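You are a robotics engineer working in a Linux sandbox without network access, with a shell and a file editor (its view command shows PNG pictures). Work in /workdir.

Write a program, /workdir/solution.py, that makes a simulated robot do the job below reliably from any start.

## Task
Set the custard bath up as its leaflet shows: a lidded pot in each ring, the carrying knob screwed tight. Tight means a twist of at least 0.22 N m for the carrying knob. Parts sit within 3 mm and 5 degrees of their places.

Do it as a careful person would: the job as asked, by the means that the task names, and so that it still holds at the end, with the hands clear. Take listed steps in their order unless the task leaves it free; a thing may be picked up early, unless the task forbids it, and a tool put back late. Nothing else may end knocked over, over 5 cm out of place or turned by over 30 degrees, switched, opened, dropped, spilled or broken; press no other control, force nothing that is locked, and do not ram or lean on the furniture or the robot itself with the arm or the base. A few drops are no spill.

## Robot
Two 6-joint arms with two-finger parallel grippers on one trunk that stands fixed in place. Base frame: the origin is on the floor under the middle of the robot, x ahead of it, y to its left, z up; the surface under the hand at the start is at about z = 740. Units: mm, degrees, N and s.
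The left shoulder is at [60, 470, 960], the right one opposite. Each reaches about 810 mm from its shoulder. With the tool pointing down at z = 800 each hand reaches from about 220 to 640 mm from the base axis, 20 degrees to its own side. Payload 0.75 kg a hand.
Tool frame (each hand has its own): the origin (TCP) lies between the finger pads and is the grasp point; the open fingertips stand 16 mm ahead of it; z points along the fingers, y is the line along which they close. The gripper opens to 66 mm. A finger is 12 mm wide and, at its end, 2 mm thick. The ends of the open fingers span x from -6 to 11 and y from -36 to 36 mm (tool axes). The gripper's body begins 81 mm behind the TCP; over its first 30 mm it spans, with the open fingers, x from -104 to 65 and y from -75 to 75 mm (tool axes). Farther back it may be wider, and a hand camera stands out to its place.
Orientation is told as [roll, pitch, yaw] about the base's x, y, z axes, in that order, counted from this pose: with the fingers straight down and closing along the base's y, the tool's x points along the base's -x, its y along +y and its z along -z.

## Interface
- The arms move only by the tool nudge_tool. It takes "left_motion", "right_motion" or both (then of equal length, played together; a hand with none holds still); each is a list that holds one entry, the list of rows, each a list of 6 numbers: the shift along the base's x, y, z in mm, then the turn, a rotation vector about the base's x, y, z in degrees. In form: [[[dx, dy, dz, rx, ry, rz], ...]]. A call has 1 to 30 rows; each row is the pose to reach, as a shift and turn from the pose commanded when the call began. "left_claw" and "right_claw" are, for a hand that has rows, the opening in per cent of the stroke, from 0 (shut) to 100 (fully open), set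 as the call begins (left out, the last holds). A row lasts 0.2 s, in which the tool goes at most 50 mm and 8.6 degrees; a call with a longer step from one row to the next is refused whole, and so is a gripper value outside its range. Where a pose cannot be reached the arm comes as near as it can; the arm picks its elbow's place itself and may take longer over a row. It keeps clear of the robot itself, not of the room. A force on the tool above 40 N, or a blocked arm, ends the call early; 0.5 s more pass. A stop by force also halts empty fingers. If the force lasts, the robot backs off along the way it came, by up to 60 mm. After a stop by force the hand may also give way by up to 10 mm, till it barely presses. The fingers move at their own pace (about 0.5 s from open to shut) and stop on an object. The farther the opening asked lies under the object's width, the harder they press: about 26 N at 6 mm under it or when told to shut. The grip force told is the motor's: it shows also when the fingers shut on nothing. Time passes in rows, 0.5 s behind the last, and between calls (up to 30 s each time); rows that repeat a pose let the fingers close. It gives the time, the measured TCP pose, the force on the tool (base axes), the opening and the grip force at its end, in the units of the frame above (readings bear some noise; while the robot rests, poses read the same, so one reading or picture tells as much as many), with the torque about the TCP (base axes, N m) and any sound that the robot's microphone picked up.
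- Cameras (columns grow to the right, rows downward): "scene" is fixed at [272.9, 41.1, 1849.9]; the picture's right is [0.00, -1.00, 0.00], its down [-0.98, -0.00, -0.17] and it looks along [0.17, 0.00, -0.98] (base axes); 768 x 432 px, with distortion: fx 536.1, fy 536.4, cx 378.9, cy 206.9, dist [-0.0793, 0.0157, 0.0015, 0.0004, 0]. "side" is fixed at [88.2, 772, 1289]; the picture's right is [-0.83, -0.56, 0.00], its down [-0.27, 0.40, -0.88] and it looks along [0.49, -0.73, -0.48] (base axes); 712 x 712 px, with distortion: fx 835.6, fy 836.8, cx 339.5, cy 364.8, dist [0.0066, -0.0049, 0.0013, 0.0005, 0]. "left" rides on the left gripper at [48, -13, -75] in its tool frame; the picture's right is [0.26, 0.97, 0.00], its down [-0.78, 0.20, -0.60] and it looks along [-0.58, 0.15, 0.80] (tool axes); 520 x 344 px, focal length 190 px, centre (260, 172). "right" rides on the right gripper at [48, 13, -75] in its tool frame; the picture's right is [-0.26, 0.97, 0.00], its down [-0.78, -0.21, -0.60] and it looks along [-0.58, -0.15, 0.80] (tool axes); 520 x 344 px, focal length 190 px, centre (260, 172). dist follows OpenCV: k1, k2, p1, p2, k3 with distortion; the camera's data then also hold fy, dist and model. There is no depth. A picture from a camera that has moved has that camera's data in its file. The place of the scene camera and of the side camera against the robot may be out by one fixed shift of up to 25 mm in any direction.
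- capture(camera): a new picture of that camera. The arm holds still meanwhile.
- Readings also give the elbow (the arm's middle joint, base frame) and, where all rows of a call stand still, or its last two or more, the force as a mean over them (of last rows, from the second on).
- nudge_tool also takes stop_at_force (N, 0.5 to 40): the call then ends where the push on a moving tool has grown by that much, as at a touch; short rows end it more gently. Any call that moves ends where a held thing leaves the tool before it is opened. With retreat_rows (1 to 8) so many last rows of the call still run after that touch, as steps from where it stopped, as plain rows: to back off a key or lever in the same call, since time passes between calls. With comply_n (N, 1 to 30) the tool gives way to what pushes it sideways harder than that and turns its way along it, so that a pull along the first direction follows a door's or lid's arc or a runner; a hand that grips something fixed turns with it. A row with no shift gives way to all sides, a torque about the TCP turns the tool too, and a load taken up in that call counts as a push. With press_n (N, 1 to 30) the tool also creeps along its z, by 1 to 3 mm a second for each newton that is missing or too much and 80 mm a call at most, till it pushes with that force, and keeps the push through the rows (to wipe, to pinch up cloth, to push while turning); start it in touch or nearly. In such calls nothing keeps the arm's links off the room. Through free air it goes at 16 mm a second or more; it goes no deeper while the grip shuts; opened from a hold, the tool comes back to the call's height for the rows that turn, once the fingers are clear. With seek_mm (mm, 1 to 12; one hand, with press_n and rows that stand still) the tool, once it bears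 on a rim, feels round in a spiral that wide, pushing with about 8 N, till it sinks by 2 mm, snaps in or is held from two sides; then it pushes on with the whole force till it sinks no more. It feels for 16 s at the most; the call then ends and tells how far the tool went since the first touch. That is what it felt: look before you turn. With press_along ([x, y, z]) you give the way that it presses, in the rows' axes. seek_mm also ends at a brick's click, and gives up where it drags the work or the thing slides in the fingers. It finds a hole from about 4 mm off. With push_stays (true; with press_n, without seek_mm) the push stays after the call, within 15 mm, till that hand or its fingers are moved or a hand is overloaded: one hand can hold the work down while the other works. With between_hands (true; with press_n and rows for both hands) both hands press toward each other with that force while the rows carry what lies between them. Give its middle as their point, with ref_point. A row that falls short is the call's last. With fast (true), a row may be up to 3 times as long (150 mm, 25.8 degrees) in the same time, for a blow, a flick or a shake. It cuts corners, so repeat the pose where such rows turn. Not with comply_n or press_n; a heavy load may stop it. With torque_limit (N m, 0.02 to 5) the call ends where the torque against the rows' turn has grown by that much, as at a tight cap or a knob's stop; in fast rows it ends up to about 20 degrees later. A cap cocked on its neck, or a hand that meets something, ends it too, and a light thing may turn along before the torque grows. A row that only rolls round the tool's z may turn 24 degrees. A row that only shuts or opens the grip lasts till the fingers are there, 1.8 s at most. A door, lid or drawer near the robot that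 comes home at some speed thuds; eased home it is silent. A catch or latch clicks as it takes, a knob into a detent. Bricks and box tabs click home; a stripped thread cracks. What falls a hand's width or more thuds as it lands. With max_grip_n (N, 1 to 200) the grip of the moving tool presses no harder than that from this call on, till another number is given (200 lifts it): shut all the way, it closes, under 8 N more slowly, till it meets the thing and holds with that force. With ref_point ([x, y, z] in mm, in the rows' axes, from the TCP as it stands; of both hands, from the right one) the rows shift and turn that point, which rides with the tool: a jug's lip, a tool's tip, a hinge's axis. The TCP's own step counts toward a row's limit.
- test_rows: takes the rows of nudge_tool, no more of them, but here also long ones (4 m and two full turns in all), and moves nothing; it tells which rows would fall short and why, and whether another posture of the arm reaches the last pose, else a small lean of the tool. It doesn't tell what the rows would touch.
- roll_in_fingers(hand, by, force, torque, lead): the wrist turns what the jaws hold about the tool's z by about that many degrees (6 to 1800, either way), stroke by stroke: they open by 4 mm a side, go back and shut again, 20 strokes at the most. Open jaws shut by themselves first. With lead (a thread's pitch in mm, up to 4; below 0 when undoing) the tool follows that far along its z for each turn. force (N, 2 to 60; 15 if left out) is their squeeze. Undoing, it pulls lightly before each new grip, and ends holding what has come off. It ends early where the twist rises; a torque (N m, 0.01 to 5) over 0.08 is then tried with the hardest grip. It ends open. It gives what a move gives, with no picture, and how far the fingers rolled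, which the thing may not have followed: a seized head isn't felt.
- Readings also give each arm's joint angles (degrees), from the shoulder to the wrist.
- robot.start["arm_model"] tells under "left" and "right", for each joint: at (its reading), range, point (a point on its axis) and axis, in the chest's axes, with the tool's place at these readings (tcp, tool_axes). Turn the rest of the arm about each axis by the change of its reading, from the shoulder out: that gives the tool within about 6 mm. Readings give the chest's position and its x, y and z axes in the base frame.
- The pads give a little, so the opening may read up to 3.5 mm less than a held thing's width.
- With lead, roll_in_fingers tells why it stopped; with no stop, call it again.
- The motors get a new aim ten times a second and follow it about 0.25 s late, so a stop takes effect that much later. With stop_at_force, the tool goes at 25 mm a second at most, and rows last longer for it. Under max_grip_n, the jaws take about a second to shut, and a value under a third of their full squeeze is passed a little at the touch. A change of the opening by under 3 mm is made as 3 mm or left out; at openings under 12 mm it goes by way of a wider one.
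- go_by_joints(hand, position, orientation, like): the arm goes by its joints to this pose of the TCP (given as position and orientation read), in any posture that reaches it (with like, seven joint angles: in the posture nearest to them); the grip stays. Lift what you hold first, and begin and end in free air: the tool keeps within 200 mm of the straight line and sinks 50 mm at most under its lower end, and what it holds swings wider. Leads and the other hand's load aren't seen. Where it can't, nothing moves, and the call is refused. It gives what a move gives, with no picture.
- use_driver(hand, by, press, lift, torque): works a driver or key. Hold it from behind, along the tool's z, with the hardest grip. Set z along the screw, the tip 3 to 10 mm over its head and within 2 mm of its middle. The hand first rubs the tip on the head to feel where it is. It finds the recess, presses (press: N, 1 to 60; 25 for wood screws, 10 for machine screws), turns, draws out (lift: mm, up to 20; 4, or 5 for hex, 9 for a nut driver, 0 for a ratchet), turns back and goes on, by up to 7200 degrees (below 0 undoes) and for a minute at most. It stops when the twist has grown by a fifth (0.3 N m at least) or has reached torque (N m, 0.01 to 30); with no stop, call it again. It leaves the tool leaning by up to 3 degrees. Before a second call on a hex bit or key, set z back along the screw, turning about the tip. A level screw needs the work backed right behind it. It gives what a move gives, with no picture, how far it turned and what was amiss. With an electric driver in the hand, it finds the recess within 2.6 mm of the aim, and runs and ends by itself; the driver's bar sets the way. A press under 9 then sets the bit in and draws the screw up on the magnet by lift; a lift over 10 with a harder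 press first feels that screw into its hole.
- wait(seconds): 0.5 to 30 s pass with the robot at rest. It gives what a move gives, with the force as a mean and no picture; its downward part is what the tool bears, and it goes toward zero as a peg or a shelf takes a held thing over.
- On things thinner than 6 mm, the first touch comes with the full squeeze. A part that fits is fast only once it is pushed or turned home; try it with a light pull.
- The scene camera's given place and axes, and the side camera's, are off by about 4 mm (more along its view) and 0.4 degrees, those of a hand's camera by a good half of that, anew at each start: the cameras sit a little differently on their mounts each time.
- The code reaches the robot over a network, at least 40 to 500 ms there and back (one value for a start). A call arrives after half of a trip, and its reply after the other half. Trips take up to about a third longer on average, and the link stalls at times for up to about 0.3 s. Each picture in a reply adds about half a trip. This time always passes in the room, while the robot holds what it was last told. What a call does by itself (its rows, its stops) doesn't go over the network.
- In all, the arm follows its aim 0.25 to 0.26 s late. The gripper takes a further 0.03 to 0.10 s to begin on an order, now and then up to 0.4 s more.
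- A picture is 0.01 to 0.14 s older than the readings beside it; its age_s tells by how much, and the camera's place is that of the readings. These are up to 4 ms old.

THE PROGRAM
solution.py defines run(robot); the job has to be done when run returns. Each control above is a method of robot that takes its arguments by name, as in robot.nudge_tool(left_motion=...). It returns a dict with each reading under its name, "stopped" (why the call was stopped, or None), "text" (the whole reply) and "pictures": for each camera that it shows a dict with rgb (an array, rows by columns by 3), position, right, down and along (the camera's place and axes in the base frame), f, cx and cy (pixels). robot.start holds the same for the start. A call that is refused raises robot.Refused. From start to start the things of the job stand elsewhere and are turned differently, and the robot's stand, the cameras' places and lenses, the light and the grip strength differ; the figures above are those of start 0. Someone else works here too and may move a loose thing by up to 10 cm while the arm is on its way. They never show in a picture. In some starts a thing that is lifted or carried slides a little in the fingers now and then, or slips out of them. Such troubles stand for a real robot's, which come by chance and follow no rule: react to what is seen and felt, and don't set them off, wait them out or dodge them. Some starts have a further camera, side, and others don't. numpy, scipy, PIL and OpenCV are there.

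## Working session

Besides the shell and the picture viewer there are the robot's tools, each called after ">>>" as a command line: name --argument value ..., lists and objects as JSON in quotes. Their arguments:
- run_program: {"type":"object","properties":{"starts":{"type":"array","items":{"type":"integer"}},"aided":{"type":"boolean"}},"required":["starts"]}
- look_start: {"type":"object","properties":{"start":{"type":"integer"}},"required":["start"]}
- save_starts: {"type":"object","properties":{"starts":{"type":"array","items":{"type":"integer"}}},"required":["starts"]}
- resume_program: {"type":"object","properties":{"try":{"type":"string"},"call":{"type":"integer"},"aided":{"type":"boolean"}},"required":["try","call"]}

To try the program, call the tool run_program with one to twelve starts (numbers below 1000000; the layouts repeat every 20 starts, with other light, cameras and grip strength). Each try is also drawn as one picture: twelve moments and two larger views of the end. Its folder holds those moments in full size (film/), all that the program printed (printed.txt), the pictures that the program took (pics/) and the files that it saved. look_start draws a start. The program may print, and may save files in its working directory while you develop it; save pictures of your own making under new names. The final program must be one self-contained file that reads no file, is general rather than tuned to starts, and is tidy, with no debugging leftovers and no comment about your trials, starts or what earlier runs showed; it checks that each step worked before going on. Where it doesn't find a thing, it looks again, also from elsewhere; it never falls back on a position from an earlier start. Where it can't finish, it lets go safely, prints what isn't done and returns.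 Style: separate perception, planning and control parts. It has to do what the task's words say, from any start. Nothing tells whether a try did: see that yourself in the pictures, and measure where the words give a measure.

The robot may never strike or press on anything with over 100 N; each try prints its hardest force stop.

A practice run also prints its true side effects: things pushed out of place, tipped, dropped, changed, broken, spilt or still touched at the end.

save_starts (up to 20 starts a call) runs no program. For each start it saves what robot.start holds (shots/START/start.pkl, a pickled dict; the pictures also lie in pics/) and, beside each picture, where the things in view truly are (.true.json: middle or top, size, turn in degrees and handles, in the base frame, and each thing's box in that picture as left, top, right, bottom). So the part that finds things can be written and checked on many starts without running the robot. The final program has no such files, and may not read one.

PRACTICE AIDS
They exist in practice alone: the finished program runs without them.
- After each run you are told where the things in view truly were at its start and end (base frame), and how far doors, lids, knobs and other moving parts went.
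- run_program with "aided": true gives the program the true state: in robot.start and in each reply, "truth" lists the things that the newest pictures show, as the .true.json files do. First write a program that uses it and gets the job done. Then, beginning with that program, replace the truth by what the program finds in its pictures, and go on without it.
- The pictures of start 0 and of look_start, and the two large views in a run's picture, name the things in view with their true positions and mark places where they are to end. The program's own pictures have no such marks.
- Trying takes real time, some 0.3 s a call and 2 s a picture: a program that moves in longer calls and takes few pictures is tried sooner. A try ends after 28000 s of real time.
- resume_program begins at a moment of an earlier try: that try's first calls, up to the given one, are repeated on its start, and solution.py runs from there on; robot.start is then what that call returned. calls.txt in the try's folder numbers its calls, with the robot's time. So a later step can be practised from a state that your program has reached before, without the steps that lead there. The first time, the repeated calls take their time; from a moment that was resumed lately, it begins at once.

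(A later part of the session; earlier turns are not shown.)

```bash
cd /workdir && cat src/30_estimate.py dev/build.py dev/harness.py
```

```text
# How far an arm's readings may be from the truth: joint offsets, bending under the arm's weight, the hand's
# seat on the wrist, the shoulder's place, and a rest that changes as the arm moves.
JOINT_OFFSETS, BENDING, HAND_SEAT, ARM_SEAT, REST = (slice(6 * i, 6 * i + 6) for i in range(5))
ARM_DOUBT = np.r_[np.array([.6, .6, .6, 2, 2, 2]) * DEG, np.array([0, .3, .5, 1, 1, 0]) * DEG,
                  [1.5] * 3, [1 * DEG] * 3, [3] * 3, [.3 * DEG] * 3, [.7] * 3, [.15 * DEG] * 3]


def doubt(sideways, height, tilt, yaw):
    """Standard deviations of a pose; the angles are given in degrees."""
    return np.array([sideways, sideways, height, tilt * DEG, tilt * DEG, yaw * DEG])


FIT_NOISE = np.diag(doubt(.15, .2, .25, .25) ** 2)
FIT_RESERVE = .04       # the share of a variance that no single fit takes away, since it may have mistaken a line


class Part:
    """One thing of the job. Its anchor is a pose in the base frame, or in the frame of the hand that holds it."""

    def __init__(self, kind, slots):
        self.kind, self.slots = kind, slots
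        self.anchor, self.hand = Pose(), None
        self.lost = True        # where it is isn't known
        self.fallen = False     # it is lost and may be lying any way up
        self.fitted = False     # it is in its place in the bath


class Estimate:
    """A Kalman filter over the errors of both arms' readings and the poses of all parts."""

    def __init__(self):
        self.mean, self.covariance = np.zeros(0), np.zeros((0, 0))
        self.arm_slots = {hand: self._extend(ARM_DOUBT) for hand in HANDS}
        self.joints, self.openings, self.mounts = {}, {}, {}
        self.parts = [Part(kind, self._extend(np.zeros(6))) for kind, count in STOCK.items() for _ in range(count)]
        self.scene_camera = Part(None, self._extend(doubt(14, 14, 0, .5)))
        self.first_covariance = self.covariance.copy()

    def _extend(self, deviations):
        slots = np.arange(len(deviations)) + len(self.mean)
        self.mean = np.pad(self.mean, (0, len(slots)))
        self.covariance = np.pad(self.covariance, (0, len(slots)))
        self.covariance[slots, slots] = deviations ** 2
        return slots

    def start_afresh(self):
        """Forgets how far the arms and the scene camera are out, and where things are; keeps the bath's make-up."""
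        for part in self.parts:
            part.anchor, part.lost = self.pose(part), not part.fitted
        self.mean, self.covariance = np.zeros_like(self.mean), self.first_covariance.copy()

    # -- the arms

    def note_reading(self, hand, joints, opening):
        if hand in self.joints:
            step = tool_at(hand, self.joints[hand]).step_to(tool_at(hand, joints))
            kept = np.exp(-norm(step[:3]) / 200 - norm(step[3:]) / (50 * DEG))
            slots = self.arm_slots[hand][REST]
            self.mean[slots] *= kept
            self.covariance[slots] *= kept
            self.covariance[:, slots] *= kept
            self.covariance[slots, slots] += (1 - kept ** 2) * ARM_DOUBT[REST] ** 2
        self.joints[hand], self.openings[hand] = joints, opening

    def note_load(self, hand, share=1.):
        """The load on a hand has changed, and so has the way the arm bends."""
        slots = self.arm_slots[hand][REST]
        self.covariance[slots, slots] += (share * ARM_DOUBT[REST]) ** 2

    def tool(self, hand, joints=None):
        """Where the tool truly is at these joint readings, or at the latest."""
        joints = self.joints[hand] if joints is None else joints
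        errors = self.mean[self.arm_slots[hand]]
        pose = tool_at(hand, joints + errors[JOINT_OFFSETS] + errors[BENDING] * weight_torques(hand, joints))
        seat = Pose(SHOULDER[hand]).moved(errors[ARM_SEAT]) @ Pose(-SHOULDER[hand])
        return (seat @ pose @ Pose().moved(errors[HAND_SEAT])).moved(errors[REST])

    def joints_to_reach(self, hand, goal):
        """The joint readings at which the tool truly is at `goal`."""
        joints = joints_for(hand, goal)
        for _ in range(3):
            joints = joints_for(hand, tool_at(hand, joints).moved(self.tool(hand, joints).step_to(goal)))
        return joints

    def riding(self, hand, point):
        """How the step of a point that rides with the tool follows from the unknowns."""
        tool, joints = self.tool(hand), self.joints[hand]
        by_joint = arm_jacobian(hand, joints)
        rows = np.zeros((6, len(self.mean)))
        rows[:, self.arm_slots[hand]] = carry_step(np.eye(3), point - tool.p) @ np.c_[
            by_joint, by_joint * weight_torques(hand, joints), carry_step(tool.R, np.zeros(3)),
            carry_step(np.eye(3), tool.p - SHOULDER[hand]), np.eye(6)]
        return rows

    def camera(self, hand):
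        return self.tool(hand) @ self.mounts[hand]

    # -- the parts

    @property
    def known(self):
        return [part for part in self.parts if not part.lost]

    @property
    def bath(self):
        return [part for part in self.parts if part.fitted or part.kind is PAN]

    def first(self, kind):
        return next(part for part in self.parts if part.kind is kind)

    def following(self, base, point):
        """How the step of a point that is fixed to a standing part follows from the unknowns."""
        rows = np.zeros((6, len(self.mean)))
        rows[:, base.slots] = carry_step(np.eye(3), point - self.pose(base).p)
        return rows

    def put(self, part, pose, deviations, follows=None, hand=None):
        """Starts a part's estimate afresh at a pose in the base frame.

        `follows` tells how that pose's error depends on the other unknowns. From now on the part rides with `hand`.
        """
        frame = self.tool(hand).inverse if hand else Pose()
        part.anchor, part.hand, part.lost, part.fallen = frame @ pose, hand, False, False
        self.mean[part.slots] = 0
        self.covariance[part.slots] = self.covariance[:, part.slots] = 0
        if follows is not None:
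            self.covariance[part.slots] = follows @ self.covariance
            self.covariance[:, part.slots] = self.covariance @ follows.T
        self.loosen([part], deviations)

    def note_fall(self, part):
        self.put(part, self.pose(part), np.zeros(6))
        part.lost, part.fallen, part.fitted = True, True, False

    def shift(self, parts, shift):
        for part in parts:
            part.anchor = part.anchor.shifted(shift)

    def loosen(self, parts, deviations, pivot=None):
        """The parts may have moved together by so much, in the axes of `pivot` and about its origin."""
        pivot = pivot or Pose(self.pose(parts[0]).p)
        root = np.zeros((len(self.mean), 6))
        for part in parts:
            frame = self.tool(part.hand).R.T if part.hand else np.eye(3)
            root[part.slots] = carry_step(frame @ pivot.R, frame @ (self.pose(part).p - pivot.p)) * deviations
        self.covariance += root @ root.T

    def grip(self, part):
        """The pose of a held part in the tool's frame."""
        return part.anchor.moved(self.mean[part.slots])

    def pose(self, part):
        return self.tool(part.hand) @ self.grip(part) if part.hand else self.grip(part)

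    # -- pictures from the hands

    def _seen_from(self, hand, part):
        """A part's pose in the frame of a hand's camera, and how its step follows from the unknowns."""
        camera, pose = self.camera(hand), self.pose(part)
        rows = -self.riding(hand, pose.p)
        rows[:, part.slots] = np.eye(6)
        if part.hand:
            rows += self.riding(part.hand, pose.p)
            rows[:, part.slots] = carry_step(self.tool(part.hand).R, np.zeros(3))
        return camera.inverse @ pose, carry_step(camera.R.T, np.zeros(3)) @ rows

    def bodies(self, camera, but=()):
        return [(part.kind.mesh, camera.inverse @ self.pose(part)) for part in self.known if part not in but]

    def _fit(self, hand, picture, part):
        """The best fit of a part from several starting poses along its doubtful turns; None if out of sight."""
        expected, rows = self._seen_from(hand, part)
        if expected.p[2] < 20 or norm(expected.p) > 220 + 2 * part.kind.radius:
            return None
        covariance = rows @ self.covariance @ rows.T + np.diag(doubt(.3, .3, .2, .2) ** 2)
        visible_turns, starts = expected.R[:, :3 if part.kind.period else 2], [expected]
        variances, axes = np.linalg.eigh(visible_turns.T @ covariance[3:, 3:] @ visible_turns)
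        angle = (3 if part.kind in (PAN, HOLDER) else 6) * DEG
        for variance, axis in zip(variances, axes.T):
            stride = covariance[:, 3:] @ visible_turns @ axis / variance * angle
            count = min(int(2 * np.sqrt(variance) / angle), 4)
            starts += [expected.moved(stride * k) for k in range(-count, count + 1) if k]
        others = self.bodies(self.camera(hand), [part])
        least_share = .15 if part.hand or part in self.bath else .4
        for mesh in [part.kind.mesh] + [POST_END] * (part.kind is PAN and self.first(TRIVET).hand == hand):
            fit = best_fit(fit_mesh(picture, mesh, start, covariance, others, least_share) for start in starts)
            if fit:
                return best_turn(picture, mesh, expected, covariance, others, fit) if mesh is PAN.mesh else fit
        return None

    def _absorb(self, hand, part, fit):
        before = self.mean
        for _ in range(3):
            expected, rows = self._seen_from(hand, part)
            shared = self.covariance @ rows.T
            gain = shared @ np.linalg.inv(np.eye(6) + fit.weight @ ((1 + FIT_RESERVE) * rows @ shared + FIT_NOISE))
            wanted = expected.step_to(fit.pose) + rows @ (self.mean - before)
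            self.mean = before + gain @ (fit.pull + fit.weight @ wanted)
        self.covariance -= gain @ fit.weight @ shared.T
        self.covariance = (self.covariance + self.covariance.T) / 2

    def cover_fingers(self, hand, picture):
        for piece, side in itertools.product(FINGER_PIECES, (1, -1)):
            picture.cover(self.mounts[hand].inverse(finger_points(piece, side, self.openings[hand])))

    def observe(self, hand, picture, parts):
        """Corrects the estimate by a picture from a hand.

        Gives for each of the parts that is in sight whether it was found about where it was expected.
        """
        found = {}
        waiting = sorted(parts, key=lambda part: -part.kind.radius / norm(self._seen_from(hand, part)[0].p))
        for least_support in (.7, .55):
            for part in waiting:
                fit = self._fit(hand, picture, part)
                if fit is not None:
                    found[part] = fit.support > least_support and fit.surprise < 5
                    if found[part]:
                        self._absorb(hand, part, fit)
            waiting = [part for part in waiting if not found.get(part)]
        return found

    def seek(self, hand, picture, parts, deviations, pivot=None):
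        """Looks farther afield for parts that may have moved together. Gives whether they were found."""
        before = self.mean.copy(), self.covariance.copy()
        self.loosen(parts, deviations, pivot)
        if mostly_found(parts, self.observe(hand, picture, parts)):
            return True
        self.mean, self.covariance = before
        return False


def mostly_found(parts, found):
    return sum(part.kind.radius * (1 if found[part] else -1) for part in parts if part in found) > 0
"""build.py final | dev [last=N] [extra.py ...] | resume RUN:STEP [last=N] [extra.py ...]"""
import sys,glob,base64,zlib
src='\n\n\n'.join(open(f).read().strip('\n') for f in sorted(glob.glob('/workdir/src/*.py')))+'\n'
extra=sys.argv[2:]
if sys.argv[1]=='resume':
    import pickle
    run,_,step=extra.pop(0).partition(':'); d=glob.glob(f'/workdir/runs/{run}')[0]
    S=next(m for m in pickle.load(open(d+'/marks.pkl','rb')) if (m['call']==int(step[1:]) if step[0]=='@' else m['step']==int(step)))
    total=sum(l[:1].isdigit() or l.lstrip()[:1].isdigit() for l in open(d+'/calls.txt')); last=pickle.load(open(d+'/marks.pkl','rb'))[-1]['call']
    print('resume at call',S['call'],'of',last,'; calls.txt lines',total)
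    src+='\nimport base64,zlib,pickle\n_STATE=pickle.loads(zlib.decompress(base64.b64decode(%r)))\n'%base64.b64encode(zlib.compress(pickle.dumps(S)))
if extra and extra[0].startswith('last='): src+='\n_LAST=%s\n'%extra.pop(0)[5:]
if sys.argv[1]!='final':
    src+=''.join('\n\n'+open(f).read() for f in extra+['/workdir/dev/harness.py'])
compile(src,'s','exec'); open('/workdir/solution.py','w').write(src); print(src.count('\n'),'lines')
import pickle as _pickle, traceback as _tb, time as _time
_LOG=[]; _print=print; _JOB=[]; _TRACE=[]
np.set_printoptions(precision=1,suppress=True,linewidth=200)
def print(*a): _print(len(_LOG),*a); _t(*a)
def _clock(): return round(next((e['reply']['clock'] for e in _LOG[::-1] if 'clock' in e['reply']),0))
def _t(*a): _TRACE.append(' '.join(map(str,(len(_LOG),)+a)))
def _dump(E): return dict(mean=E.mean.copy(),cov=np.float32(E.covariance) if _dump.small else E.covariance.copy(),joints=dict(E.joints),openings=dict(E.openings),mounts={h:(m.p,m.R) for h,m in E.mounts.items()},parts=[(p.anchor.p,p.anchor.R,p.hand,p.fitted,p.lost) for p in E.parts+[E.scene_camera]])
_dump.small=True
def _state():
    J=_JOB[0]; P=J.estimate.parts
    return dict(est=dict(_dump(J.estimate),cov=J.estimate.covariance.copy()),arms={h:(a.aim.p,a.aim.R,a.sag.copy(),a.friction.copy()) for h,a in J.handler.arms.items()},home=J.pan_home,lids={k:P.index(v) for k,v in J.lids.items()},pots=[P.index(p) for p in J.pots])
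def _load(J,S):
    E=J.estimate; d=S['est']; E.mean=d['mean']; E.covariance=np.float64(d['cov']); E.mounts={h:Pose(*m) for h,m in d['mounts'].items()}
    for q,(p,R,h,f,l) in zip(E.parts+[E.scene_camera],d['parts']): q.anchor=Pose(p,R); q.hand=h; q.fitted=f; q.lost=l
    for h,(p,R,s,f) in S['arms'].items(): a=J.handler.arms[h]; a.aim=Pose(p,R); a.sag=s; a.friction=f
    J.pan_home=S['home']; J.lids={k:E.parts[v] for k,v in S['lids'].items()}; J.pots=[E.parts[k] for k in S['pots']]
_init=Job.__init__
def _i(self,robot):
    _init(self,robot); _JOB.append(self)
    if '_STATE' in globals(): _load(self,_STATE)
Job.__init__=_i
_steps=Job.steps; _MARKS=[]
def _s(self):
    for n,(name,f) in enumerate(_steps(self)):
        if n<globals().get('_STATE',{}).get('step',0) or n>globals().get('_LAST',99): continue
        def g(n=n,name=name,f=f):
            _MARKS.append(dict(_state(),step=n,call=len(_LOG))); _t('STEP',n,name,'t',_clock()); return f()
        yield name,g
Job.steps=_s
class _Rec:
    def __init__(s,r): s._r=r; s.start=r.start; s.Refused=r.Refused
    def __getattr__(s,name):
        def f(**k):
            r=getattr(s._r,name)(**k)
            _LOG.append(dict(name=name,args=k,reply=r))
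            x=[l for l in r['text'].split('\n') if l and not l.startswith(('left_','right_','chest','clock','taken','stops so')) and 'joints allow' not in l]
            if x or r['stopped']: print('   !',str(x or r['stopped'])[:160])
            return r
        return f
_follow=Arm.follow
def _f(self,path,**k):
    q0=self.joints; n=len(_LOG); sag=self.sag.copy(); fr=self.friction.copy()
    try: return _follow(self,path,**k)
    finally:
        if len(_LOG)>n: _LOG[-1]['move']=dict(hand=self.hand,start=q0,path=np.array(path),end=self.joints,sag=sag,friction=fr,free=k.get('free',True),held=[p.kind.name for p in self.estimate.parts if p.hand==self.hand])
Arm.follow=_f
_observe=Estimate.observe
def _o(self,hand,pic,parts):
    b=_dump(self); f=_observe(self,hand,pic,parts)
    _LOG[-1].setdefault('obs',[]).append(dict(before=b,after=self.mean.copy(),found={self.parts.index(p):bool(v) for p,v in f.items()})); return f
Estimate.observe=_o
def _wrap(cls,name,after):
    old=getattr(cls,name)
    def new(self,*a,**k):
        r=old(self,*a,**k); after(self,r,*a,**k); return r
    setattr(cls,name,new)
def _off(H,part,seat): return f'{part.kind.name} off {H.offset(part,seat)} tilt {H.estimate.pose(part).tilt/DEG:.1f}'
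_wrap(Estimate,'seek',lambda s,r,hand,pic,parts,*a: _t('  seek',parts[0].kind.name,r))
_wrap(Eyes,'_place',lambda s,r,part,pose,f: _t('  placed',part.kind.name,s.estimate.parts.index(part),pose.p,round(pose.yaw/DEG)))
_wrap(Handler,'approach',lambda s,r,part,hold,yaw,*a,**k: _t('  at',part.kind.name,hold.hand,'lean',round(np.arccos(-r.tool.R[2,2])/DEG),'az',round(yaw/DEG),'q',r.joints/DEG,s.estimate.pose(part).p))
_wrap(Handler,'pinch',lambda s,r,arm,kind: _t('  pinch',kind.name,arm.opening))
_wrap(Handler,'_line_up',lambda s,r,arm,part,seat,yaw: _t('  lined',_off(s,part,seat)))
_wrap(Handler,'_sink',lambda s,r,arm,part,seat,yaw: (_t if r else print)('  sunk',r,_off(s,part,seat)))
_wrap(Job,'sits',lambda s,r,part,seat: norm(s.handler.offset(part,seat))<60 and _t('  set',_off(s.handler,part,seat)))
_wrap(Handler,'put_aside',lambda s,r,arm,part,spots: _t('  aside',part.kind.name,s.estimate.pose(part).p,round(s.estimate.pose(part).tilt/DEG),'lost'*part.lost))
_wrap(Eyes,'leads',lambda s,r,part: _t('  leads',*r))
def _mo(s,r,part,views,lead,levels):
    T=[t for t in _LOG[-1]['reply'].get('truth',[]) if t['name'].endswith(part.kind.name)]; m=r.pose(part.kind.mesh.middle); T=min(T,key=lambda t:norm(t['centre']-m),default=None)
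    print('  made out',part.kind.name,m.round(),'tilt',round(r.pose.tilt/DEG),'score %.2f'%r.score,*(['true',T['centre'],T['tilt']] if T else []))
    _LOG[-1]['make_out']=dict(part=s.estimate.parts.index(part),cams=[(v.camera.p,v.camera.R) for v in views],clear=[v.picture.clear for v in views],lead=lead,levels=levels,est=_dump(s.estimate),pose=(r.pose.p,r.pose.R),scene=(s.overview.camera.p,s.overview.camera.R))
_wrap(Eyes,'make_out',_mo)
_wrap(Job,'snug',lambda s,r,arm: print('  twist',round(r,3)))
_run=run
def run(robot):
    t=_time.time()
    try: _run(_Rec(robot))
    except Exception: print(_tb.format_exc()[-700:])
    finally:
        print('pics',sum(e['name']=='capture' for e in _LOG),'clock',_clock(),'real s',round(_time.time()-t),'cpu',round(_time.process_time()))
        _MARKS.append(dict(_state(),step=99,call=len(_LOG)))
        _pickle.dump((robot.start,_LOG),open('log.pkl','wb')); _pickle.dump(_MARKS,open('marks.pkl','wb')); open('trace.txt','w').write('\n'.join(_TRACE)+'\n')
```

```bash
cd /workdir && cat src/50_control.py | head -40; grep -h "trying again" runs/02[3-9]*/printed.txt runs/03*/printed.txt | sed 's/^[0-9]* //' | sort | uniq -c | sort -rn; ls runs/032_start66/pics | sed -n 100,150p | tr '\n' ' '; cat dev/repic.py dev/x_resight.py; head -60 runs/032_start72/calls.txt | tr '\n' ';'
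```

```text
# ======================================================================================================
# Control: moving the soft arms to where they should truly be
# ======================================================================================================

READ_SIGNS = {'left': np.array([-1, 1, 1, -1, 1, -1]), 'right': np.ones(6)}
LONGEST_ROW, WIDEST_ROW, WIDEST_ROLL = 49., 8.4 * DEG, 23.5 * DEG
# How far each joint stays behind its aim: by friction, and for each unit of the arm's weight by sag and more friction.
FRICTION = np.array([.11, .39, .22, .09, .15, .17]) * DEG
LOAD_SAG = np.array([0, -.59, -.55, -.35, -.4, 0]) * DEG
LOAD_FRICTION = np.array([0, .26, .18, .1, .3, 0]) * DEG


def reading_of(reply, hand):
    axes = Rotation.from_euler('xyz', reply[hand + '_orientation'], degrees=True).as_matrix() @ FINGERS_DOWN
    return Pose(reply[hand + '_position'], axes)


class Rig:
    """The link to the robot. Every reply passes through here and keeps the estimate up to date."""

    def __init__(self, robot, estimate):
        self.robot, self.estimate = robot, estimate
        self._note(robot.start)

    def _note(self, reply):
        self.readings = reply
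        for hand in HANDS:
            self.estimate.note_reading(hand, joints_for(hand, reading_of(reply, hand)), reply[hand + '_gripper_width'])

    def call(self, name, **arguments):
        self._note(getattr(self.robot, name)(**arguments))
        return self.readings


class Arm:
    """One arm. A joint sags under the arm's weight and stops short by its friction, so each aim leads by both."""

    def __init__(self, rig, hand):
        self.rig, self.estimate, self.hand = rig, rig.estimate, hand
        self.aim = reading_of(rig.readings, hand)
     60 the pan is not where it should be; trying again
     10 the thread did not take the knob; trying again
      8 the pot is not where it should be; trying again
      6 the knob is not where it should be; trying again
      5 the pot slipped out of the fingers; trying again
      5 no hand can slide the pan; trying again
      5 no hand can push the pan; trying again
      5 no hand can draw the pan near; trying again
      4 the lid slipped out of the fingers; trying again
      3 the sleeve is not where it should be; trying again
      3 the holder is not where it should be; trying again
      2 the lid is not where it should be; trying again
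      1 the pot does not sit right; trying again
      1 the pan does not slide; trying again
      1 the knob lies the other way up; trying again
      1 the holder does not go down into its place; trying again
      1 something stops the fingers at the pan; trying again
171_right.png 173_right.json 173_right.png 175_right.json 175_right.png 180_right.json 180_right.png 183_right.json 183_right.png 185_right.json 185_right.png 194_right.json 194_right.png 198_right.json 198_right.png 203_scene.json 203_scene.png 206_right.json 206_right.png 208_right.json 208_right.png 210_right.json 210_right.png 211_right.json 211_right.png 215_right.json 215_right.png 222_right.json 222_right.png 226_scene.json 226_scene.png 228_right.json 228_right.png 230_right.json 230_right.png 233_scene.json 233_scene.png 235_right.json 235_right.png 237_right.json 237_right.png 239_right.json 239_right.png 240_right.json 240_right.png 244_right.json 244_right.png 249_right.json 249_right.png 251_right.json 251_right.png """repic.py RUN [upto]: feeds the pictures of a final-build run (no log) to the eyes; joints from the pictures' camera data"""
import sys,json,os
from lib import *
from PIL import Image
def shot(f):
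    d=json.load(open(f)); d['rgb']=np.array(Image.open(f[:-5]+'.png').convert('RGB')); return d
def nominal(hand,start):
    s=pickle.load(open(f'/workdir/shots/{start}/start.pkl','rb'))
    return read_pose(hand,s).inverse@Picture(s['pictures'][hand]).given_pose
class Bot:
    def capture(s,camera): assert camera==s.cam; return {'pictures':{camera:s.shot}}
def feed(run_):
    st=int(run_.split('start')[1]); M={h:nominal(h,st if os.path.exists(f'/workdir/shots/{st}') else 0) for h in HANDS}
    for f in sorted(glob.glob(f'/workdir/runs/{run_}/pics/*.json')):
        n,cam=os.path.basename(f)[:-5].split('_')
        if n=='000': continue
        s=shot(f); q=joints_for(cam,Picture(s).given_pose@M[cam].inverse) if cam in HANDS else None
        yield int(n),cam,s,q
def show(E):
    pan=E.first(PAN); 
    return f"pan {E.pose(pan).p.round()} yaw {E.pose(pan).yaw/DEG:.0f} sd {np.sqrt(E.covariance[pan.slots,pan.slots])[:2].round(1)} scene {(E.mean[E.scene_camera.slots]/np.repeat([1,DEG],3)).round(1)} chi "+' '.join('%.1f'%norm(E.mean[E.arm_slots[h]]/(ARM_DOUBT+1e-9)) for h in HANDS)
if __name__=='__main__':
    run_=sys.argv[1]; upto=int(sys.argv[2]); E=Estimate(); B=Bot(); Y=Eyes(B,E); ims=[]
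    oo=Estimate.observe
    def o(s,hand,pic,parts):
        f=oo(s,hand,pic,parts); print('     obs',{f'{p.kind.name}{s.parts.index(p)}':int(v) for p,v in f.items()}); o.last=(pic,f); return f
    Estimate.observe=o
    prev=None; k=0
    for n,cam,s,q in feed(run_):
        if n>upto: break
        B.cam,B.shot=cam,s
        if cam=='scene': Y.view_scene(); print(n,cam,show(E),'lost',[p.kind.name for p in E.parts if p.lost]); k=0; prev=n; continue
        narrow=n>34 and k==1; k=k+1 if prev else 0
        E.note_reading(cam,q,approach_opening(PAN) if narrow else 66.)
        if cam not in E.mounts: print(n,cam,'cal',Y.calibrate(cam)); continue
        r=Y.look(cam,[E.first(PAN)]); print(n,cam,r,show(E)); ims.append(overlay(E,cam,*o.last,s=1.5))
    ims+= [ims[0]*0]*(len(ims)%2); cv2.imwrite('/tmp/o.png',np.vstack([np.hstack(ims[i:i+2]) for i in range(0,len(ims),2)]))
# practice fixture: pretends that the pan was not seen, so that the fresh sighting gets exercised at several stages
def _failing(name,calls):
    old=getattr(Job,name); n=[0]
    def new(self,*a):
        n[0]+=1
        if n[0] in calls: raise Unseen(self.pan)
        return old(self,*a)
    setattr(Job,name,new)
_failing('draw_pan_near',(1,2)); _failing('tighten_knob',(1,2)); _failing('fit_pot',(3,4)); _failing('fit_lid',(3,4)); _failing('push_pan_back',(1,2))
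_sp=Job.sight_pan
def _sight(self):
    a=self.estimate.pose(self.pan).p; _sp(self); E=self.estimate
    print('sighted',a[:2].round(),'->',E.pose(self.pan).p[:2].round(),'scene',E.mean[E.scene_camera.slots][:3].round())
Job.sight_pan=_sight
1 2.5 s go_by_joints;2 2.7 s capture;3 4.7 s go_by_joints;4 5.0 s capture;5 5.4 s capture;6 18.7 s nudge_tool;7 23.5 s nudge_tool;8 23.8 s capture;9 29.2 s nudge_tool;10 34.0 s nudge_tool;11 38.8 s nudge_tool;12 39.0 s capture;13 41.4 s nudge_tool;14 46.2 s nudge_tool;15 47.8 s nudge_tool;16 52.6 s nudge_tool;17 54.9 s nudge_tool;18 55.2 s capture;19 60.4 s nudge_tool;20 65.1 s nudge_tool;21 69.5 s nudge_tool;22 69.8 s capture;23 71.7 s nudge_tool;24 76.5 s nudge_tool;25 80.5 s nudge_tool;26 80.7 s capture;27 81.4 s capture;28 86.8 s nudge_tool;29 88.2 s nudge_tool;30 88.4 s capture;31 90.4 s nudge_tool;32 90.7 s capture;33 92.6 s nudge_tool;34 92.9 s capture;35 95.1 s nudge_tool;36 96.8 s nudge_tool;37 99.8 s nudge_tool;38 100.1 s capture;39 103.4 s nudge_tool;40 103.6 s capture;41 106.8 s nudge_tool;42 107.1 s capture;43 110.4 s nudge_tool;44 110.7 s capture;45 112.9 s nudge_tool;46 113.1 s capture;47 114.5 s nudge_tool;48 116.3 s nudge_tool;49 118.7 s nudge_tool;50 119.0 s capture;51 121.0 s nudge_tool;52 125.8 s nudge_tool;53 127.1 s nudge_tool;54 127.4 s capture;55 128.0 s capture;56 134.7 s nudge_tool;57 138.1 s nudge_tool;58 138.3 s capture;59 140.3 s nudge_tool;60 140.6 s capture;
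```

```bash
cd /workdir && cat src/40_planning.py
```

```text
# ======================================================================================================
# Planning: grips, postures and paths
# ======================================================================================================

LONGEST_REACH = 584.                # from shoulder to wrist; nearer to full stretch the force reading runs wild
CLEAR_Z = 905.                      # a tool this high is above everything
WORK_SPOT = np.array([345., -55., TABLE_Z])     # here the right hand reaches all of the pan, and the left its post
LIFT_OFF = 16.                      # how far a part is lifted before it is carried
HOVER, LANDING = 18., 24.           # how high a part arrives above its first touch in the bath, and above the table
STAND_OFF = 9.                      # how far from the pan's wall the fingers come down before they push it
RELEASE_GAP = 14.                   # by how much the fingers open to let go
ROLL_PAD = np.array([0., 0., 6.])   # where the pads cross the axis of the wrist's roll
# In degrees: how far the fingers may lean from the axis of a toppled part, and how a part is laid on its side.
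REGRASP_LEANS = {LID: {LID: (0, 70), LID_BY_ITS_RIM: (60, 180)}, KNOB: {KNOB: (0, 120), KNOB_BY_ITS_BOSS: (120, 180)}}
SIDE_TILTS = {KNOB: 65, LID: 45, LID_BY_ITS_RIM: 45}
LENS = np.array([48., 13., -75.])
CAMERA_AXES = np.array([(-.26, .97, 0), (-.78, -.21, -.6), (-.58, -.15, .8)])
# The right hand's gripper body, wrist, bracket and camera in its tool frame; the left hand is its mirror image.
BODY_POINTS = np.array(
    [(x, y, z) for x in (-27, 0, 24) for y in range(-75, 76, 15) for z in (-81, -111)]
    + [(x, y, z) for x in (-22, 22) for y in (-22, 22) for z in (-160, -190, -220)]
    + [(x, y, z) for x, z in ((-104, -96), (-85, -103), (-60, -112), (-120, -130)) for y in (-24, 0, 24)]
    + [LENS + (x, y, z) @ CAMERA_AXES for x in (-9, 0, 9) for y in (-9, 9) for z in (1, -17)], float)
FINGER_OUTLINE = np.array([np.add(tip, np.subtract(root, tip) * share) for share in np.linspace(0, 1, 8)
                           for tip, root in (((8.4, 1, 16), (26, 6, -51)), ((8.4, 2, 16), (22, 25, -43)),
                                             ((-1.7, 1, 16), (-27, 7, -58)), ((-1.7, 2, 16), (-22, 25, -43)))])


class Trouble(Exception):
    """A step didn't work out."""


class Unseen(Trouble):
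    def __init__(self, part):
        super().__init__(f'the {part.kind.name} is not where it should be')
        self.part = part


def rest_joints(hand):
    return joints_for(hand, Pose(SHOULDER[hand] + (200, 0, -10), FINGERS_DOWN))


def body_outline(hand):
    return BODY_POINTS * (1, -SIDE[hand], 1)


def sight_line(hand):
    return np.linspace(PAD, LENS * (1, -SIDE[hand], 1), 7)


def finger_outline(opening):
    return np.concatenate([finger_points(FINGER_OUTLINE, side, opening) for side in (1, -1)])


def foot_outline(kind):
    return np.array([heading(a) * r for r in np.linspace(kind.radius, 0, int(kind.radius / 15) + 2)
                     for a in np.linspace(0, 2 * np.pi, int(r / 2) + 2)])


def approach_opening(kind):
    return min(kind.grip_width + 22, FULL_OPENING)


def tubes_round(kind, pose):
    """The room that a part takes, as upright tubes (x, y, top, inner radius, outer radius)."""
    if pose.tilt < 2 * SLIGHT_TILT:
        return [np.r_[pose((x, y, top)), inner, outer] for x, y, inner, outer, top in kind.columns]
    corners, middle = pose(kind.mesh.corners), pose(kind.mesh.middle)[:2]
    return [np.r_[middle, corners[:, 2].max(), 0, norm(corners[:, :2] - middle).max()]]


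class Obstacles:
    """The room that some parts take."""

    def __init__(self, kinds_and_poses):
        self.tubes = np.array([tube for pair in kinds_and_poses for tube in tubes_round(*pair)]).reshape(-1, 5)

    @classmethod
    def of(cls, estimate, but=()):
        return cls([(part.kind, estimate.pose(part)) for part in estimate.known if part not in but])

    def _offsets(self, points):
        """For each point and tube: how far beside it and how far above it the point lies."""
        away = norm(points[:, None, :2] - self.tubes[:, :2])
        return np.maximum(away - self.tubes[:, 4], self.tubes[:, 3] - away), points[:, 2:] - self.tubes[:, 2]

    def gap(self, points):
        return np.maximum(*self._offsets(points)).min(initial=100)

    def lift_needed(self, points, beside, above):
        aside, height = self._offsets(points)
        return np.where(aside < beside, above - height, -np.inf).max(initial=-np.inf)


def room_gap(points):
    """How far points stay from the table, the robot's own stand and the leaflet at the back."""
    x, _, z = points.T
    return np.min([z - TABLE_Z, np.maximum(x - 180, z - 835), 705 + .4 * (z - TABLE_Z) - x])


def excess(amount, scale):
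    return (max(amount, 0) / scale) ** 2


def posture_cost(hand, tool):
    joints, reach = joints_for(hand, tool), norm(wrist_vector(hand, tool))
    margin = np.minimum(joints - JOINT_LOW, JOINT_HIGH - joints).min()
    if reach > LONGEST_REACH or margin < 10 * DEG or joints[4] < 18 * DEG:
        return np.inf
    return (excess(reach - 545, 24) ** 2 + excess(25 * DEG - margin, 15 * DEG) + excess(35 * DEG - joints[4], 12 * DEG)
            + (joints[3] / (70 * DEG)) ** 2 + .02 * joints[5] ** 2)


def crowding_cost(gap):
    return np.inf if gap < 2 else excess(16 - gap, 6)


def possible(choices):
    """Of choices that each begin with their cost, those that can be made, the best first."""
    return sorted((choice for choice in choices if choice[0] < np.inf), key=lambda choice: choice[0])


def least_cost(choices):
    return min((choice[0] for choice in choices), default=np.inf)


def cheapest(choices, complaint='there is no way to go on'):
    """The best of the choices, without its cost."""
    if least_cost(choices) == np.inf:
        raise Trouble(complaint)
    _, *rest = possible(choices)[0]
    return rest if len(rest) > 1 else rest[0]


@dataclass(frozen=True)
class Hold:
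    """A part in a hand; `grip` is the part's pose in the tool frame."""
    hand: str
    kind: Kind
    grip: Pose

    @classmethod
    def leaning(cls, hand, kind, lean, camera_ahead, pad=PAD):
        """The hold in which the fingers lean towards the part's x and `pad` lies on the part's axis."""
        axes = tool_axes(0, lean, camera_ahead)
        return cls(hand, kind, Pose(UP * kind.grip_height - axes @ pad, axes).inverse)

    def tool(self, stance, yaw):
        """The tool's pose when the part has this stance and is turned by `yaw` about its own z."""
        return stance @ Pose(R=turn_z(yaw)) @ self.grip.inverse

    def cost(self, tool, obstacles, rise, opening):
        """How awkward it is to hold the part with the tool there, and to take it up and down by `rise`."""
        slant = abs(tool.R[2, 1])
        if slant > .4 or posture_cost(self.hand, tool) == np.inf:
            return np.inf
        cost = (posture_cost(self.hand, tool) + posture_cost(self.hand, tool.shifted(UP * rise))) / 2 + 20 * slant ** 2
        pose, body, outline = tool @ self.grip, tool(body_outline(self.hand)), finger_outline(opening)
        tips, bulk = tool(outline[outline[:, 2] > -15]), np.r_[body, tool(outline[outline[:, 2] <= -15])]
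        if tool(outline)[:, 2].min() < pose(self.kind.mesh.corners)[:, 2].min() + 1:
            return np.inf
        if self.kind in (POT, LID):
            cost += excess(25 - obstacles.gap(tool(sight_line(self.hand)[3:])), 12)
        gap = min(obstacles.gap(bulk), room_gap(bulk), Obstacles([(self.kind, pose)]).gap(body))
        return cost + crowding_cost(gap) + crowding_cost(obstacles.gap(tips + UP * 6))

    def yaw_costs(self, pose, obstacles, rise, opening):
        """The cost at each yaw of a part at a pose; any yaw will do unless the part is square."""
        yaws = pose.yaw + np.arange(4) * np.pi / 2 if self.kind is HOLDER else np.arange(0, 360, 10) * DEG
        return [(self.cost(self.tool(pose.stance(), yaw), obstacles, rise, opening), yaw) for yaw in yaws]

    def taking(self, pose, obstacles):
        """The least cost at which a part at a pose can be taken, and the yaw for it."""
        lift = max(obstacles.lift_needed(pose(foot_outline(self.kind)), 0, 18), 50)
        return min(self.yaw_costs(pose, obstacles, lift, approach_opening(self.kind)))

    def arrivals(self, pose, obstacles, rise):
        """Cost and tool pose of the ways to arrive by `rise` above a pose to which the part is then let down."""
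        return [(cost, self.tool(Pose(pose.p + UP * rise), yaw))
                for cost, yaw in self.yaw_costs(pose, obstacles, rise, self.kind.grip_width + RELEASE_GAP)]


def leaning_holds(kind, leans):
    return [(Hold.leaning(hand, kind, lean * DEG, ahead), lean, ahead)
            for hand in HANDS for lean in leans for ahead in (False, True) if lean or not ahead]


def seating_holds(kind):
    """The holds in which a part can be seated, each with a cost. A lean lets the camera look through a bore."""
    if kind is KNOB:
        return [(rolling_hold(hand), 0) for hand in HANDS]
    best_lean, best_side = (20, True) if kind in (TRIVET, SLEEVE) else (0, False)
    weight = 8 if kind is TRIVET else 1
    return [(hold, weight * ((lean - best_lean) ** 2 / 400 + .5 * (side != best_side)))
            for hold, lean, side in leaning_holds(kind, range(0, 46, 5))]


def rolling_hold(hand):
    """The hold in which the wrist's roll turns the knob about its own axis."""
    return Hold.leaning(hand, KNOB, 0, False, ROLL_PAD)


def best_move(holds, pose, arrivals, obstacles):
    """Cost, hold and yaw of the best way to take a part at a pose and carry it off.

    `holds` come each with a cost. `arrivals` gives, for a hold and the tool's pose in it, where the tool may go.
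    """
    choices = []
    for hold, cost in holds:
        taking, yaw = hold.taking(pose, obstacles)
        if taking < np.inf:
            start = hold.tool(pose.stance(), yaw).shifted(UP * LIFT_OFF)
            ends = possible(arrivals(hold, start))[:1]
            choices.append((cost + taking + least_cost(ends), hold, yaw, start, ends))
    for cost, hold, yaw, start, ends in possible(choices)[:16]:
        if first_path(hold, start, ends, obstacles):
            return cost, hold, yaw
    return np.inf, None, None


def best_seating(kind, pose, end, rise, obstacles):
    """The best move of a part to where it can be let down by `rise` to `end`."""
    return best_move(seating_holds(kind), pose, lambda hold, _: hold.arrivals(end, obstacles, rise), obstacles)


def easiest_seating(kind, end, rise, obstacles):
    """The least cost at which such a part can be let down by `rise` to `end`, and the hand that does it."""
    return min((cost + least_cost(hold.arrivals(end, obstacles, rise)), hold.hand)
               for hold, cost in seating_holds(kind))


def resting_spots(kind, near, obstacles, roughness, taker):
    """For each hand, the cost and place of some bare spots at which it can put a part aside for `taker` or itself."""
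    spots = {}
    for hand in HANDS:
        choices = []
        for x, y in itertools.product(range(280, 581, 20), range(-470, 471, 20)):
            place = np.array([x, y, TABLE_Z])
            reaches = norm((place - [SHOULDER[hand], SHOULDER[taker or hand]])[:, :2])
            room = obstacles.gap(place[None]) - kind.radius
            if 290 < reaches.min() and reaches.max() < 660 and room > 12:
                choices.append((20 * roughness(place, kind.radius + 20) + np.mean((reaches - 410) ** 2) / 100 ** 2
                                + excess(70 - room, 25) + norm(place - near) / 200, place))
        spots[hand] = sorted(choices, key=lambda choice: choice[0])[:3]
    return spots


def landings(hold, start, spots, obstacles):
    """Cost and tool pose of ways to bring a part held at `start` over a spot: upright, or else on its side."""
    axis, roll, choices = hold.grip.R[:, 2], joints_for(hold.hand, start)[5], []
    side = SIDE_TILTS.get(hold.kind, 90)
    for tilt in (0, 10, -10, 20, -20, side, -side):
        lean = wrap(np.arctan2(-axis[0], -axis[2]) + tilt * DEG)
        for azimuth in np.arange(0, 360, 20) * DEG if abs(lean) < 76 * DEG else []:
            resting = hold.kind.mesh.resting(tool_axes(azimuth, lean) @ hold.grip.R)
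            for spot_cost, spot in spots[hold.hand]:
                tool = resting.shifted(spot) @ hold.grip.inverse
                along_arm = resting.R[:, 2] @ unit((spot - SHOULDER[hold.hand]) * (1, 1, 0))
                cost = hold.cost(tool, obstacles, 40, hold.kind.grip_width + RELEASE_GAP)
                cost += excess(abs(joints_for(hold.hand, tool)[5] - roll) - 120 * DEG, 30 * DEG)
                choices.append((cost + abs(tilt) / 3 + 5 * along_arm ** 2 + spot_cost, tool.shifted(UP * LANDING)))
        if any(cost < spots[hold.hand][0][0] + 3 for cost, _ in choices):
            break
    return choices


def best_detour(kind, pose, spots, obstacles):
    """The best move of a part to one of the spots, where it can then be taken anew."""
    holds = []
    for grasped, (least, most) in REGRASP_LEANS.get(kind, {kind: (0, 180)}).items():
        leans = [lean for lean in range(least, most + 1, 10) if abs(lean - pose.tilt / DEG) < 70]
        holds += [(hold, lean / 40) for hold, lean, _ in leaning_holds(grasped, leans)]
    return best_move(holds, pose, partial(landings, spots=spots, obstacles=obstacles), obstacles)


def viewing_tools(hands, place, distance, obstacles):
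    """A hand and two poses of its tool, from which its camera sees a place from different sides."""
    choices = []
    for hand, lean, azimuth in itertools.product(hands, range(-50, 31, 10), range(0, 360, 15)):
        axes = tool_axes(azimuth * DEG, lean * DEG)
        tool = Pose(place - axes @ (30 - distance / 4, 0, distance), axes)
        points = tool(np.r_[body_outline(hand), finger_outline(FULL_OPENING)])
        ray = unit(place - tool(LENS))
        choices.append((posture_cost(hand, tool) + crowding_cost(min(obstacles.gap(points) - 15, room_gap(points)))
                        + (norm(ray[:2]) / .5) ** 4, hand, tool, ray))
    hand, first, first_ray = cheapest(choices, 'no hand gets a view')
    return hand, [first, cheapest([(cost + excess(.7 - norm(ray - first_ray), .15), tool)
                                   for cost, other, tool, ray in choices if other == hand])]


def wall_hold(hand, axes, x):
    """The hold in which the fingers' ends are at the height of the pan's wall, at that place on its x axis."""
    return Hold(hand, PAN, Pose((x, 0, PAN.grip_height) - axes @ PAD, axes).inverse)


def drawing_holds():
    """Holds, each with a cost, in which the fingers pinch the pan's flared wall to draw the pan along x."""
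    return [(wall_hold(hand, turn_y(slant * DEG) @ tool_axes(side * np.pi / 2, lean * DEG, ahead), WALL_RADIUS),
             (lean / 30) ** 2) for hand, lean, slant, side, ahead
            in itertools.product(HANDS, range(0, 51, 5), (0, 10, 20), (1, -1), (False, True))]


def pushing_holds():
    """Holds, each with a cost, in which both open fingers lie against the pan's wall to push the pan along x."""
    holds = []
    for hand, lean, askew in itertools.product(HANDS, range(-10, 36, 5), range(-16, 17, 8)):
        grip = wall_hold(hand, tool_axes(0, lean * DEG, True), -PAN.radius).grip @ Pose(R=turn_z(askew * DEG))
        holds.append((Hold(hand, PAN, grip), abs(askew) / 3))
    return holds


def best_slide(holds, opening, pan_pose, goal, obstacles):
    """Hold, yaw and end of the best stretch by which the pan can slide towards a goal.

    It goes all the way if it can; else a part of the way, or a short way off at an angle.
    """
    start, way, choices = pan_pose.p, goal - pan_pose.p, []
    handles = Obstacles([(PAN_HANDLES, pan_pose)])
    for (hold, cost), veer in itertools.product(holds, (0, 30, -30)):
        yaw, shares = bearing(way) + veer * DEG, [min(.6, 80 / norm(way))] if veer else [1, .7, .4]
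        first = hold.tool(Pose(start - STAND_OFF * heading(yaw)), yaw)
        cost += hold.cost(first, obstacles, 50, opening) + crowding_cost(handles.gap(first(finger_outline(opening))))
        for share in shares if cost < np.inf else []:
            end = start + share * norm(way) * heading(yaw)
            at_end = hold.cost(hold.tool(Pose(end), yaw), Obstacles([]), 50, opening)
            choices.append((cost + at_end + 30 * norm(goal - end) / norm(way), hold, yaw, end))
    return cheapest(choices, 'no hand can slide the pan')


def headroom(hand, tool):
    """How far a tool can go straight up."""
    wrist = wrist_vector(hand, tool)
    return max(np.sqrt(max((LONGEST_REACH + 6) ** 2 - norm(wrist[:2]) ** 2, 0)) - wrist[2], 0)


def raised(hand, joints, z):
    """The posture with the shoulder turned back until the tool is at least that high."""
    joints = joints.copy()
    while tool_at(hand, joints).p[2] < z:
        joints[1] -= .25 * DEG
    return joints


def travel_postures(hand, start, end, obstacles):
    """Postures by which an empty hand gets from one posture to another, over everything on the table."""
    points = np.r_[body_outline(hand), finger_outline(FULL_OPENING), finger_outline(25)]
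    for z in range(860, 1060, 20):
        first, last = raised(hand, start, z), raised(hand, end, z)
        swept = np.concatenate([tool_at(hand, first + (last - first) * s)(points) for s in np.linspace(0, 1, 25)])
        if obstacles.gap(swept) > 24 and room_gap(swept) > 10:
            break
    return [first, last, end]


def search_postures(hand):
    """Postures from which a hand's camera sees its half of the table."""
    return [joints_for(hand, Pose(SHOULDER[hand] + reach * heading(-SIDE[hand] * angle * DEG) - 10 * UP,
                                  tool_axes(-SIDE[hand] * angle * DEG, 20 * DEG)))
            for reach, angle in ((380, 10), (540, 10), (540, 40), (380, 45))]


def is_smooth(hand, tools):
    """Whether an arm can pass through these poses without stretching out, flipping its wrist or meeting a limit."""
    joints = np.array([joints_for(hand, tool) for tool in tools])
    return (abs(np.diff(joints, axis=0)).max() < 30 * DEG and (abs(joints) < JOINT_HIGH[5] - 4 * DEG).all()
            and (joints < JOINT_HIGH).all() and max(norm(wrist_vector(hand, t)) for t in tools) < LONGEST_REACH + 8)


def carry_path(hold, start, end, obstacles):
    """The poses by which a tool that holds a part gets from one pose to another, no higher than it has to go."""
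    points = np.r_[body_outline(hold.hand), finger_outline(hold.kind.grip_width),
                   hold.grip(np.r_[foot_outline(hold.kind), hold.kind.mesh.corners[::3]])]
    way = (end.p - start.p) * (1, 1, 0)
    aside = np.cross(UP, unit(way))
    least_spin = wrap(bearing(end.R[:, 1]) - bearing(start.R[:, 1]))
    pitch = turn_of(turn_z(-least_spin) @ end.R @ start.R.T)
    choices = []
    for extra, bow, late in itertools.product((0, 1, -1), (0, 50, -50, 100, -100), (1, 3)):
        spin = least_spin + extra * 2 * np.pi
        count = max((norm(way) + late * abs(bow)) / 14, max(abs(spin), late * norm(pitch)) / (6 * DEG))
        stations = [Pose(start.p + way * s + aside * bow * np.sin(np.pi * s ** late),
                         turn_z(spin * s) @ turn(pitch * s ** late) @ start.R)
                    for s in np.linspace(0, 1, int(count) + 3)]
        margins = [8 + min(norm((pose.p - start.p)[:2]), norm((pose.p - end.p)[:2]), 48) / 6 for pose in stations]
        needs = np.array([max(obstacles.lift_needed(pose(points), margin, 15), BOARD_Z + 14 - pose(points)[:, 2].min())
                          for pose, margin in zip(stations, margins)])
        needs[0], needs[-1] = max(needs[0], 0), max(needs[-1], end.p[2] - start.p[2])
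        lifts = np.minimum(np.maximum.accumulate(needs), np.maximum.accumulate(needs[::-1])[::-1])
        apart = abs(np.subtract.outer(np.arange(len(lifts)), np.arange(len(lifts))))
        lifts = (lifts - 12 * np.maximum(apart - 1, 0)).max(1)
        tools = [pose.shifted(UP * lift) for pose, lift in zip(stations, lifts)]
        room = min(room_gap(tool(points)) for tool in tools) - min(room_gap(start(points)) - 4, 0)
        if room > 0 and is_smooth(hold.hand, tools):
            choices.append((lifts.max() + lifts.mean() + len(tools) + excess(12 - room, 1), tools))
    return gentle_rows([start] + cheapest(choices) + [end]) if choices else None


def first_path(hold, start, ends, obstacles):
    """The path to the best of some tool poses, each with its cost, to which there is one; or None."""
    return next(filter(None, (carry_path(hold, start, end, obstacles) for _, end in possible(ends)[:12])), None)


def gentle_rows(corners):
    """Poses along a path, one a row, in steps that are short at both ends."""
    poses = [pose for a, b in zip(corners, corners[1:]) for pose in poses_between(a, b, 1, .35 * DEG)]
    rows, done = [], 0
    while done < len(poses):
        done += min(4 + done // 2, 2 + (len(poses) - done) // 3, 18)
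        rows.append(poses[min(done, len(poses)) - 1])
    return rows


def pan_lane_gap(pan_pose, spot, obstacles):
    """How near the pan comes to anything as it slides to a spot."""
    outline = np.array([(x, y, 0) + heading(a) * outer for x, y, _, outer, _ in PAN.columns
                        for a in np.linspace(0, 2 * np.pi, 40)])
    stations = poses_between(pan_pose, Pose(spot, pan_pose.R), 15, 1)
    return obstacles.gap(np.concatenate([pose(outline) for pose in stations]))


def work_spot(pan_pose, obstacles):
    """A place at or near the work spot that the pan can be slid to."""
    spots = [WORK_SPOT + (0, aside, 0) for aside in range(-20, 61, 10)]
    return cheapest([(norm(spot - WORK_SPOT) + 6 * max(12 - pan_lane_gap(pan_pose, spot, obstacles), 0), spot)
                     for spot in spots])
```

```bash
cd /workdir && grep -c "thread did not" runs/02[3-9]*/printed.txt runs/03*/printed.txt | grep -v ":0"; grep -n capture runs/032_start66/calls.txt | awk '{print $1}' | cut -d: -f1 | tr '\n' ' ' | cut -c1-600; echo; ls runs/032_start66/pics/*.png | xargs -n1 basename | sed 's/.png//' | tr '\n' ' ' | cut -c1-1400; echo; cat runs/032_start72/printed.txt; tail -60 runs/032_start72/calls.txt | tr '\n' ';'; ls runs/032_start72/pics/*.png | tail -25 | xargs -n1 basename | tr '\n' ' '
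```

```text
runs/023_start26/printed.txt:1
runs/026_start41/printed.txt:1
runs/029_start14/printed.txt:5
runs/032_start66/printed.txt:4
2 4 5 8 12 18 22 26 27 30 32 34 38 40 42 44 46 50 54 55 58 60 62 66 69 71 81 85 89 93 95 97 101 104 106 110 112 114 116 120 122 124 133 137 141 144 146 148 152 155 157 165 169 173 176 178 180 181 185 191 194 196 198 201 203 205 207 208 212 216 218 220 231 235 238 240 242 243 247 251 253 255 266 269 271 273 275 276 280 284 286 288 299 302 304 306 308 309 313 317 319 321 333 335 338 341 343 

000_left 000_right 000_scene 000_side 002_left 004_right 005_scene 009_left 015_left 023_right 029_right 034_scene 035_scene 039_right 041_right 043_right 048_right 051_right 053_right 056_right 058_right 063_right 068_scene 069_scene 073_left 075_left 077_left 082_left 086_left 088_left 100_left 105_left 110_scene 115_left 117_left 119_left 124_left 127_left 129_left 134_left 136_left 138_left 140_left 145_left 147_left 149_left 159_left 163_left 168_scene 171_right 173_right 175_right 180_right 183_right 185_right 194_right 198_right 203_scene 206_right 208_right 210_right 211_right 215_right 222_right 226_scene 228_right 230_right 233_scene 235_right 237_right 239_right 240_right 244_right 249_right 251_right 253_right 265_right 270_scene 273_right 275_right 277_right 278_right 282_right 287_right 289_right 291_right 303_right 306_scene 308_right 310_right 312_right 313_right 317_right 322_right 324_right 326_right 338_right 341_scene 343_right 345_right 347_right 348_right 352_right 356_right 358_right 361_right 373_right 375_right 379_scene 382_right 384_right 

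something stops the fingers at the pan; trying again
517 1002.0 s capture;518 1004.2 s nudge_tool;519 1004.5 s capture;520 1006.0 s nudge_tool;521 1007.8 s nudge_tool;522 1009.7 s nudge_tool;523 1010.1 s capture;524 1012.8 s nudge_tool;525 1014.6 s nudge_tool;526 1019.4 s nudge_tool;527 1024.2 s nudge_tool;528 1029.0 s nudge_tool;529 1029.9 s nudge_tool;530 1031.7 s nudge_tool;531 1032.0 s capture;532 1037.0 s nudge_tool;533 1039.4 s nudge_tool;534 1039.6 s capture;535 1044.7 s nudge_tool;536 1046.2 s nudge_tool;537 1046.5 s capture;538 1051.8 s nudge_tool;539 1056.1 s nudge_tool;540 1056.4 s capture;541 1058.5 s nudge_tool;542 1058.7 s capture;543 1060.8 s nudge_tool;544 1061.1 s capture;545 1062.9 s nudge_tool;546 1063.9 s go_by_joints;547 1066.7 s nudge_tool;548 1071.5 s nudge_tool;549 1075.8 s nudge_tool;550 1076.2 s capture;551 1081.5 s nudge_tool;552 1085.8 s nudge_tool;553 1086.1 s capture;554 1088.2 s nudge_tool;555 1088.5 s capture;556 1090.7 s nudge_tool;557 1090.9 s capture;558 1093.2 s nudge_tool;559 1095.3 s nudge_tool;560 1098.3 s nudge_tool;561 1098.5 s capture;562 1101.9 s nudge_tool;563 1102.2 s capture;564 1105.5 s nudge_tool;565 1105.8 s capture;566 1109.2 s nudge_tool;567 1109.5 s capture;568 1111.8 s nudge_tool;569 1112.1 s capture;570 1114.1 s nudge_tool;571 1116.5 s nudge_tool;572 1116.7 s capture;573 1118.8 s nudge_tool;574 1123.6 s nudge_tool;575 1127.5 s nudge_tool;576 1127.8 s capture;550_left.png 552_left.png 554_left.png 558_left.png 562_left.png 564_left.png 566_left.png 570_left.png 579_right.png 582_right.png 585_scene.png 588_right.png 590_right.png 592_right.png 598_scene.png 601_right.png 603_right.png 605_right.png 609_right.png 611_right.png 613_right.png 615_right.png 617_right.png 620_right.png 624_scene.png 
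```

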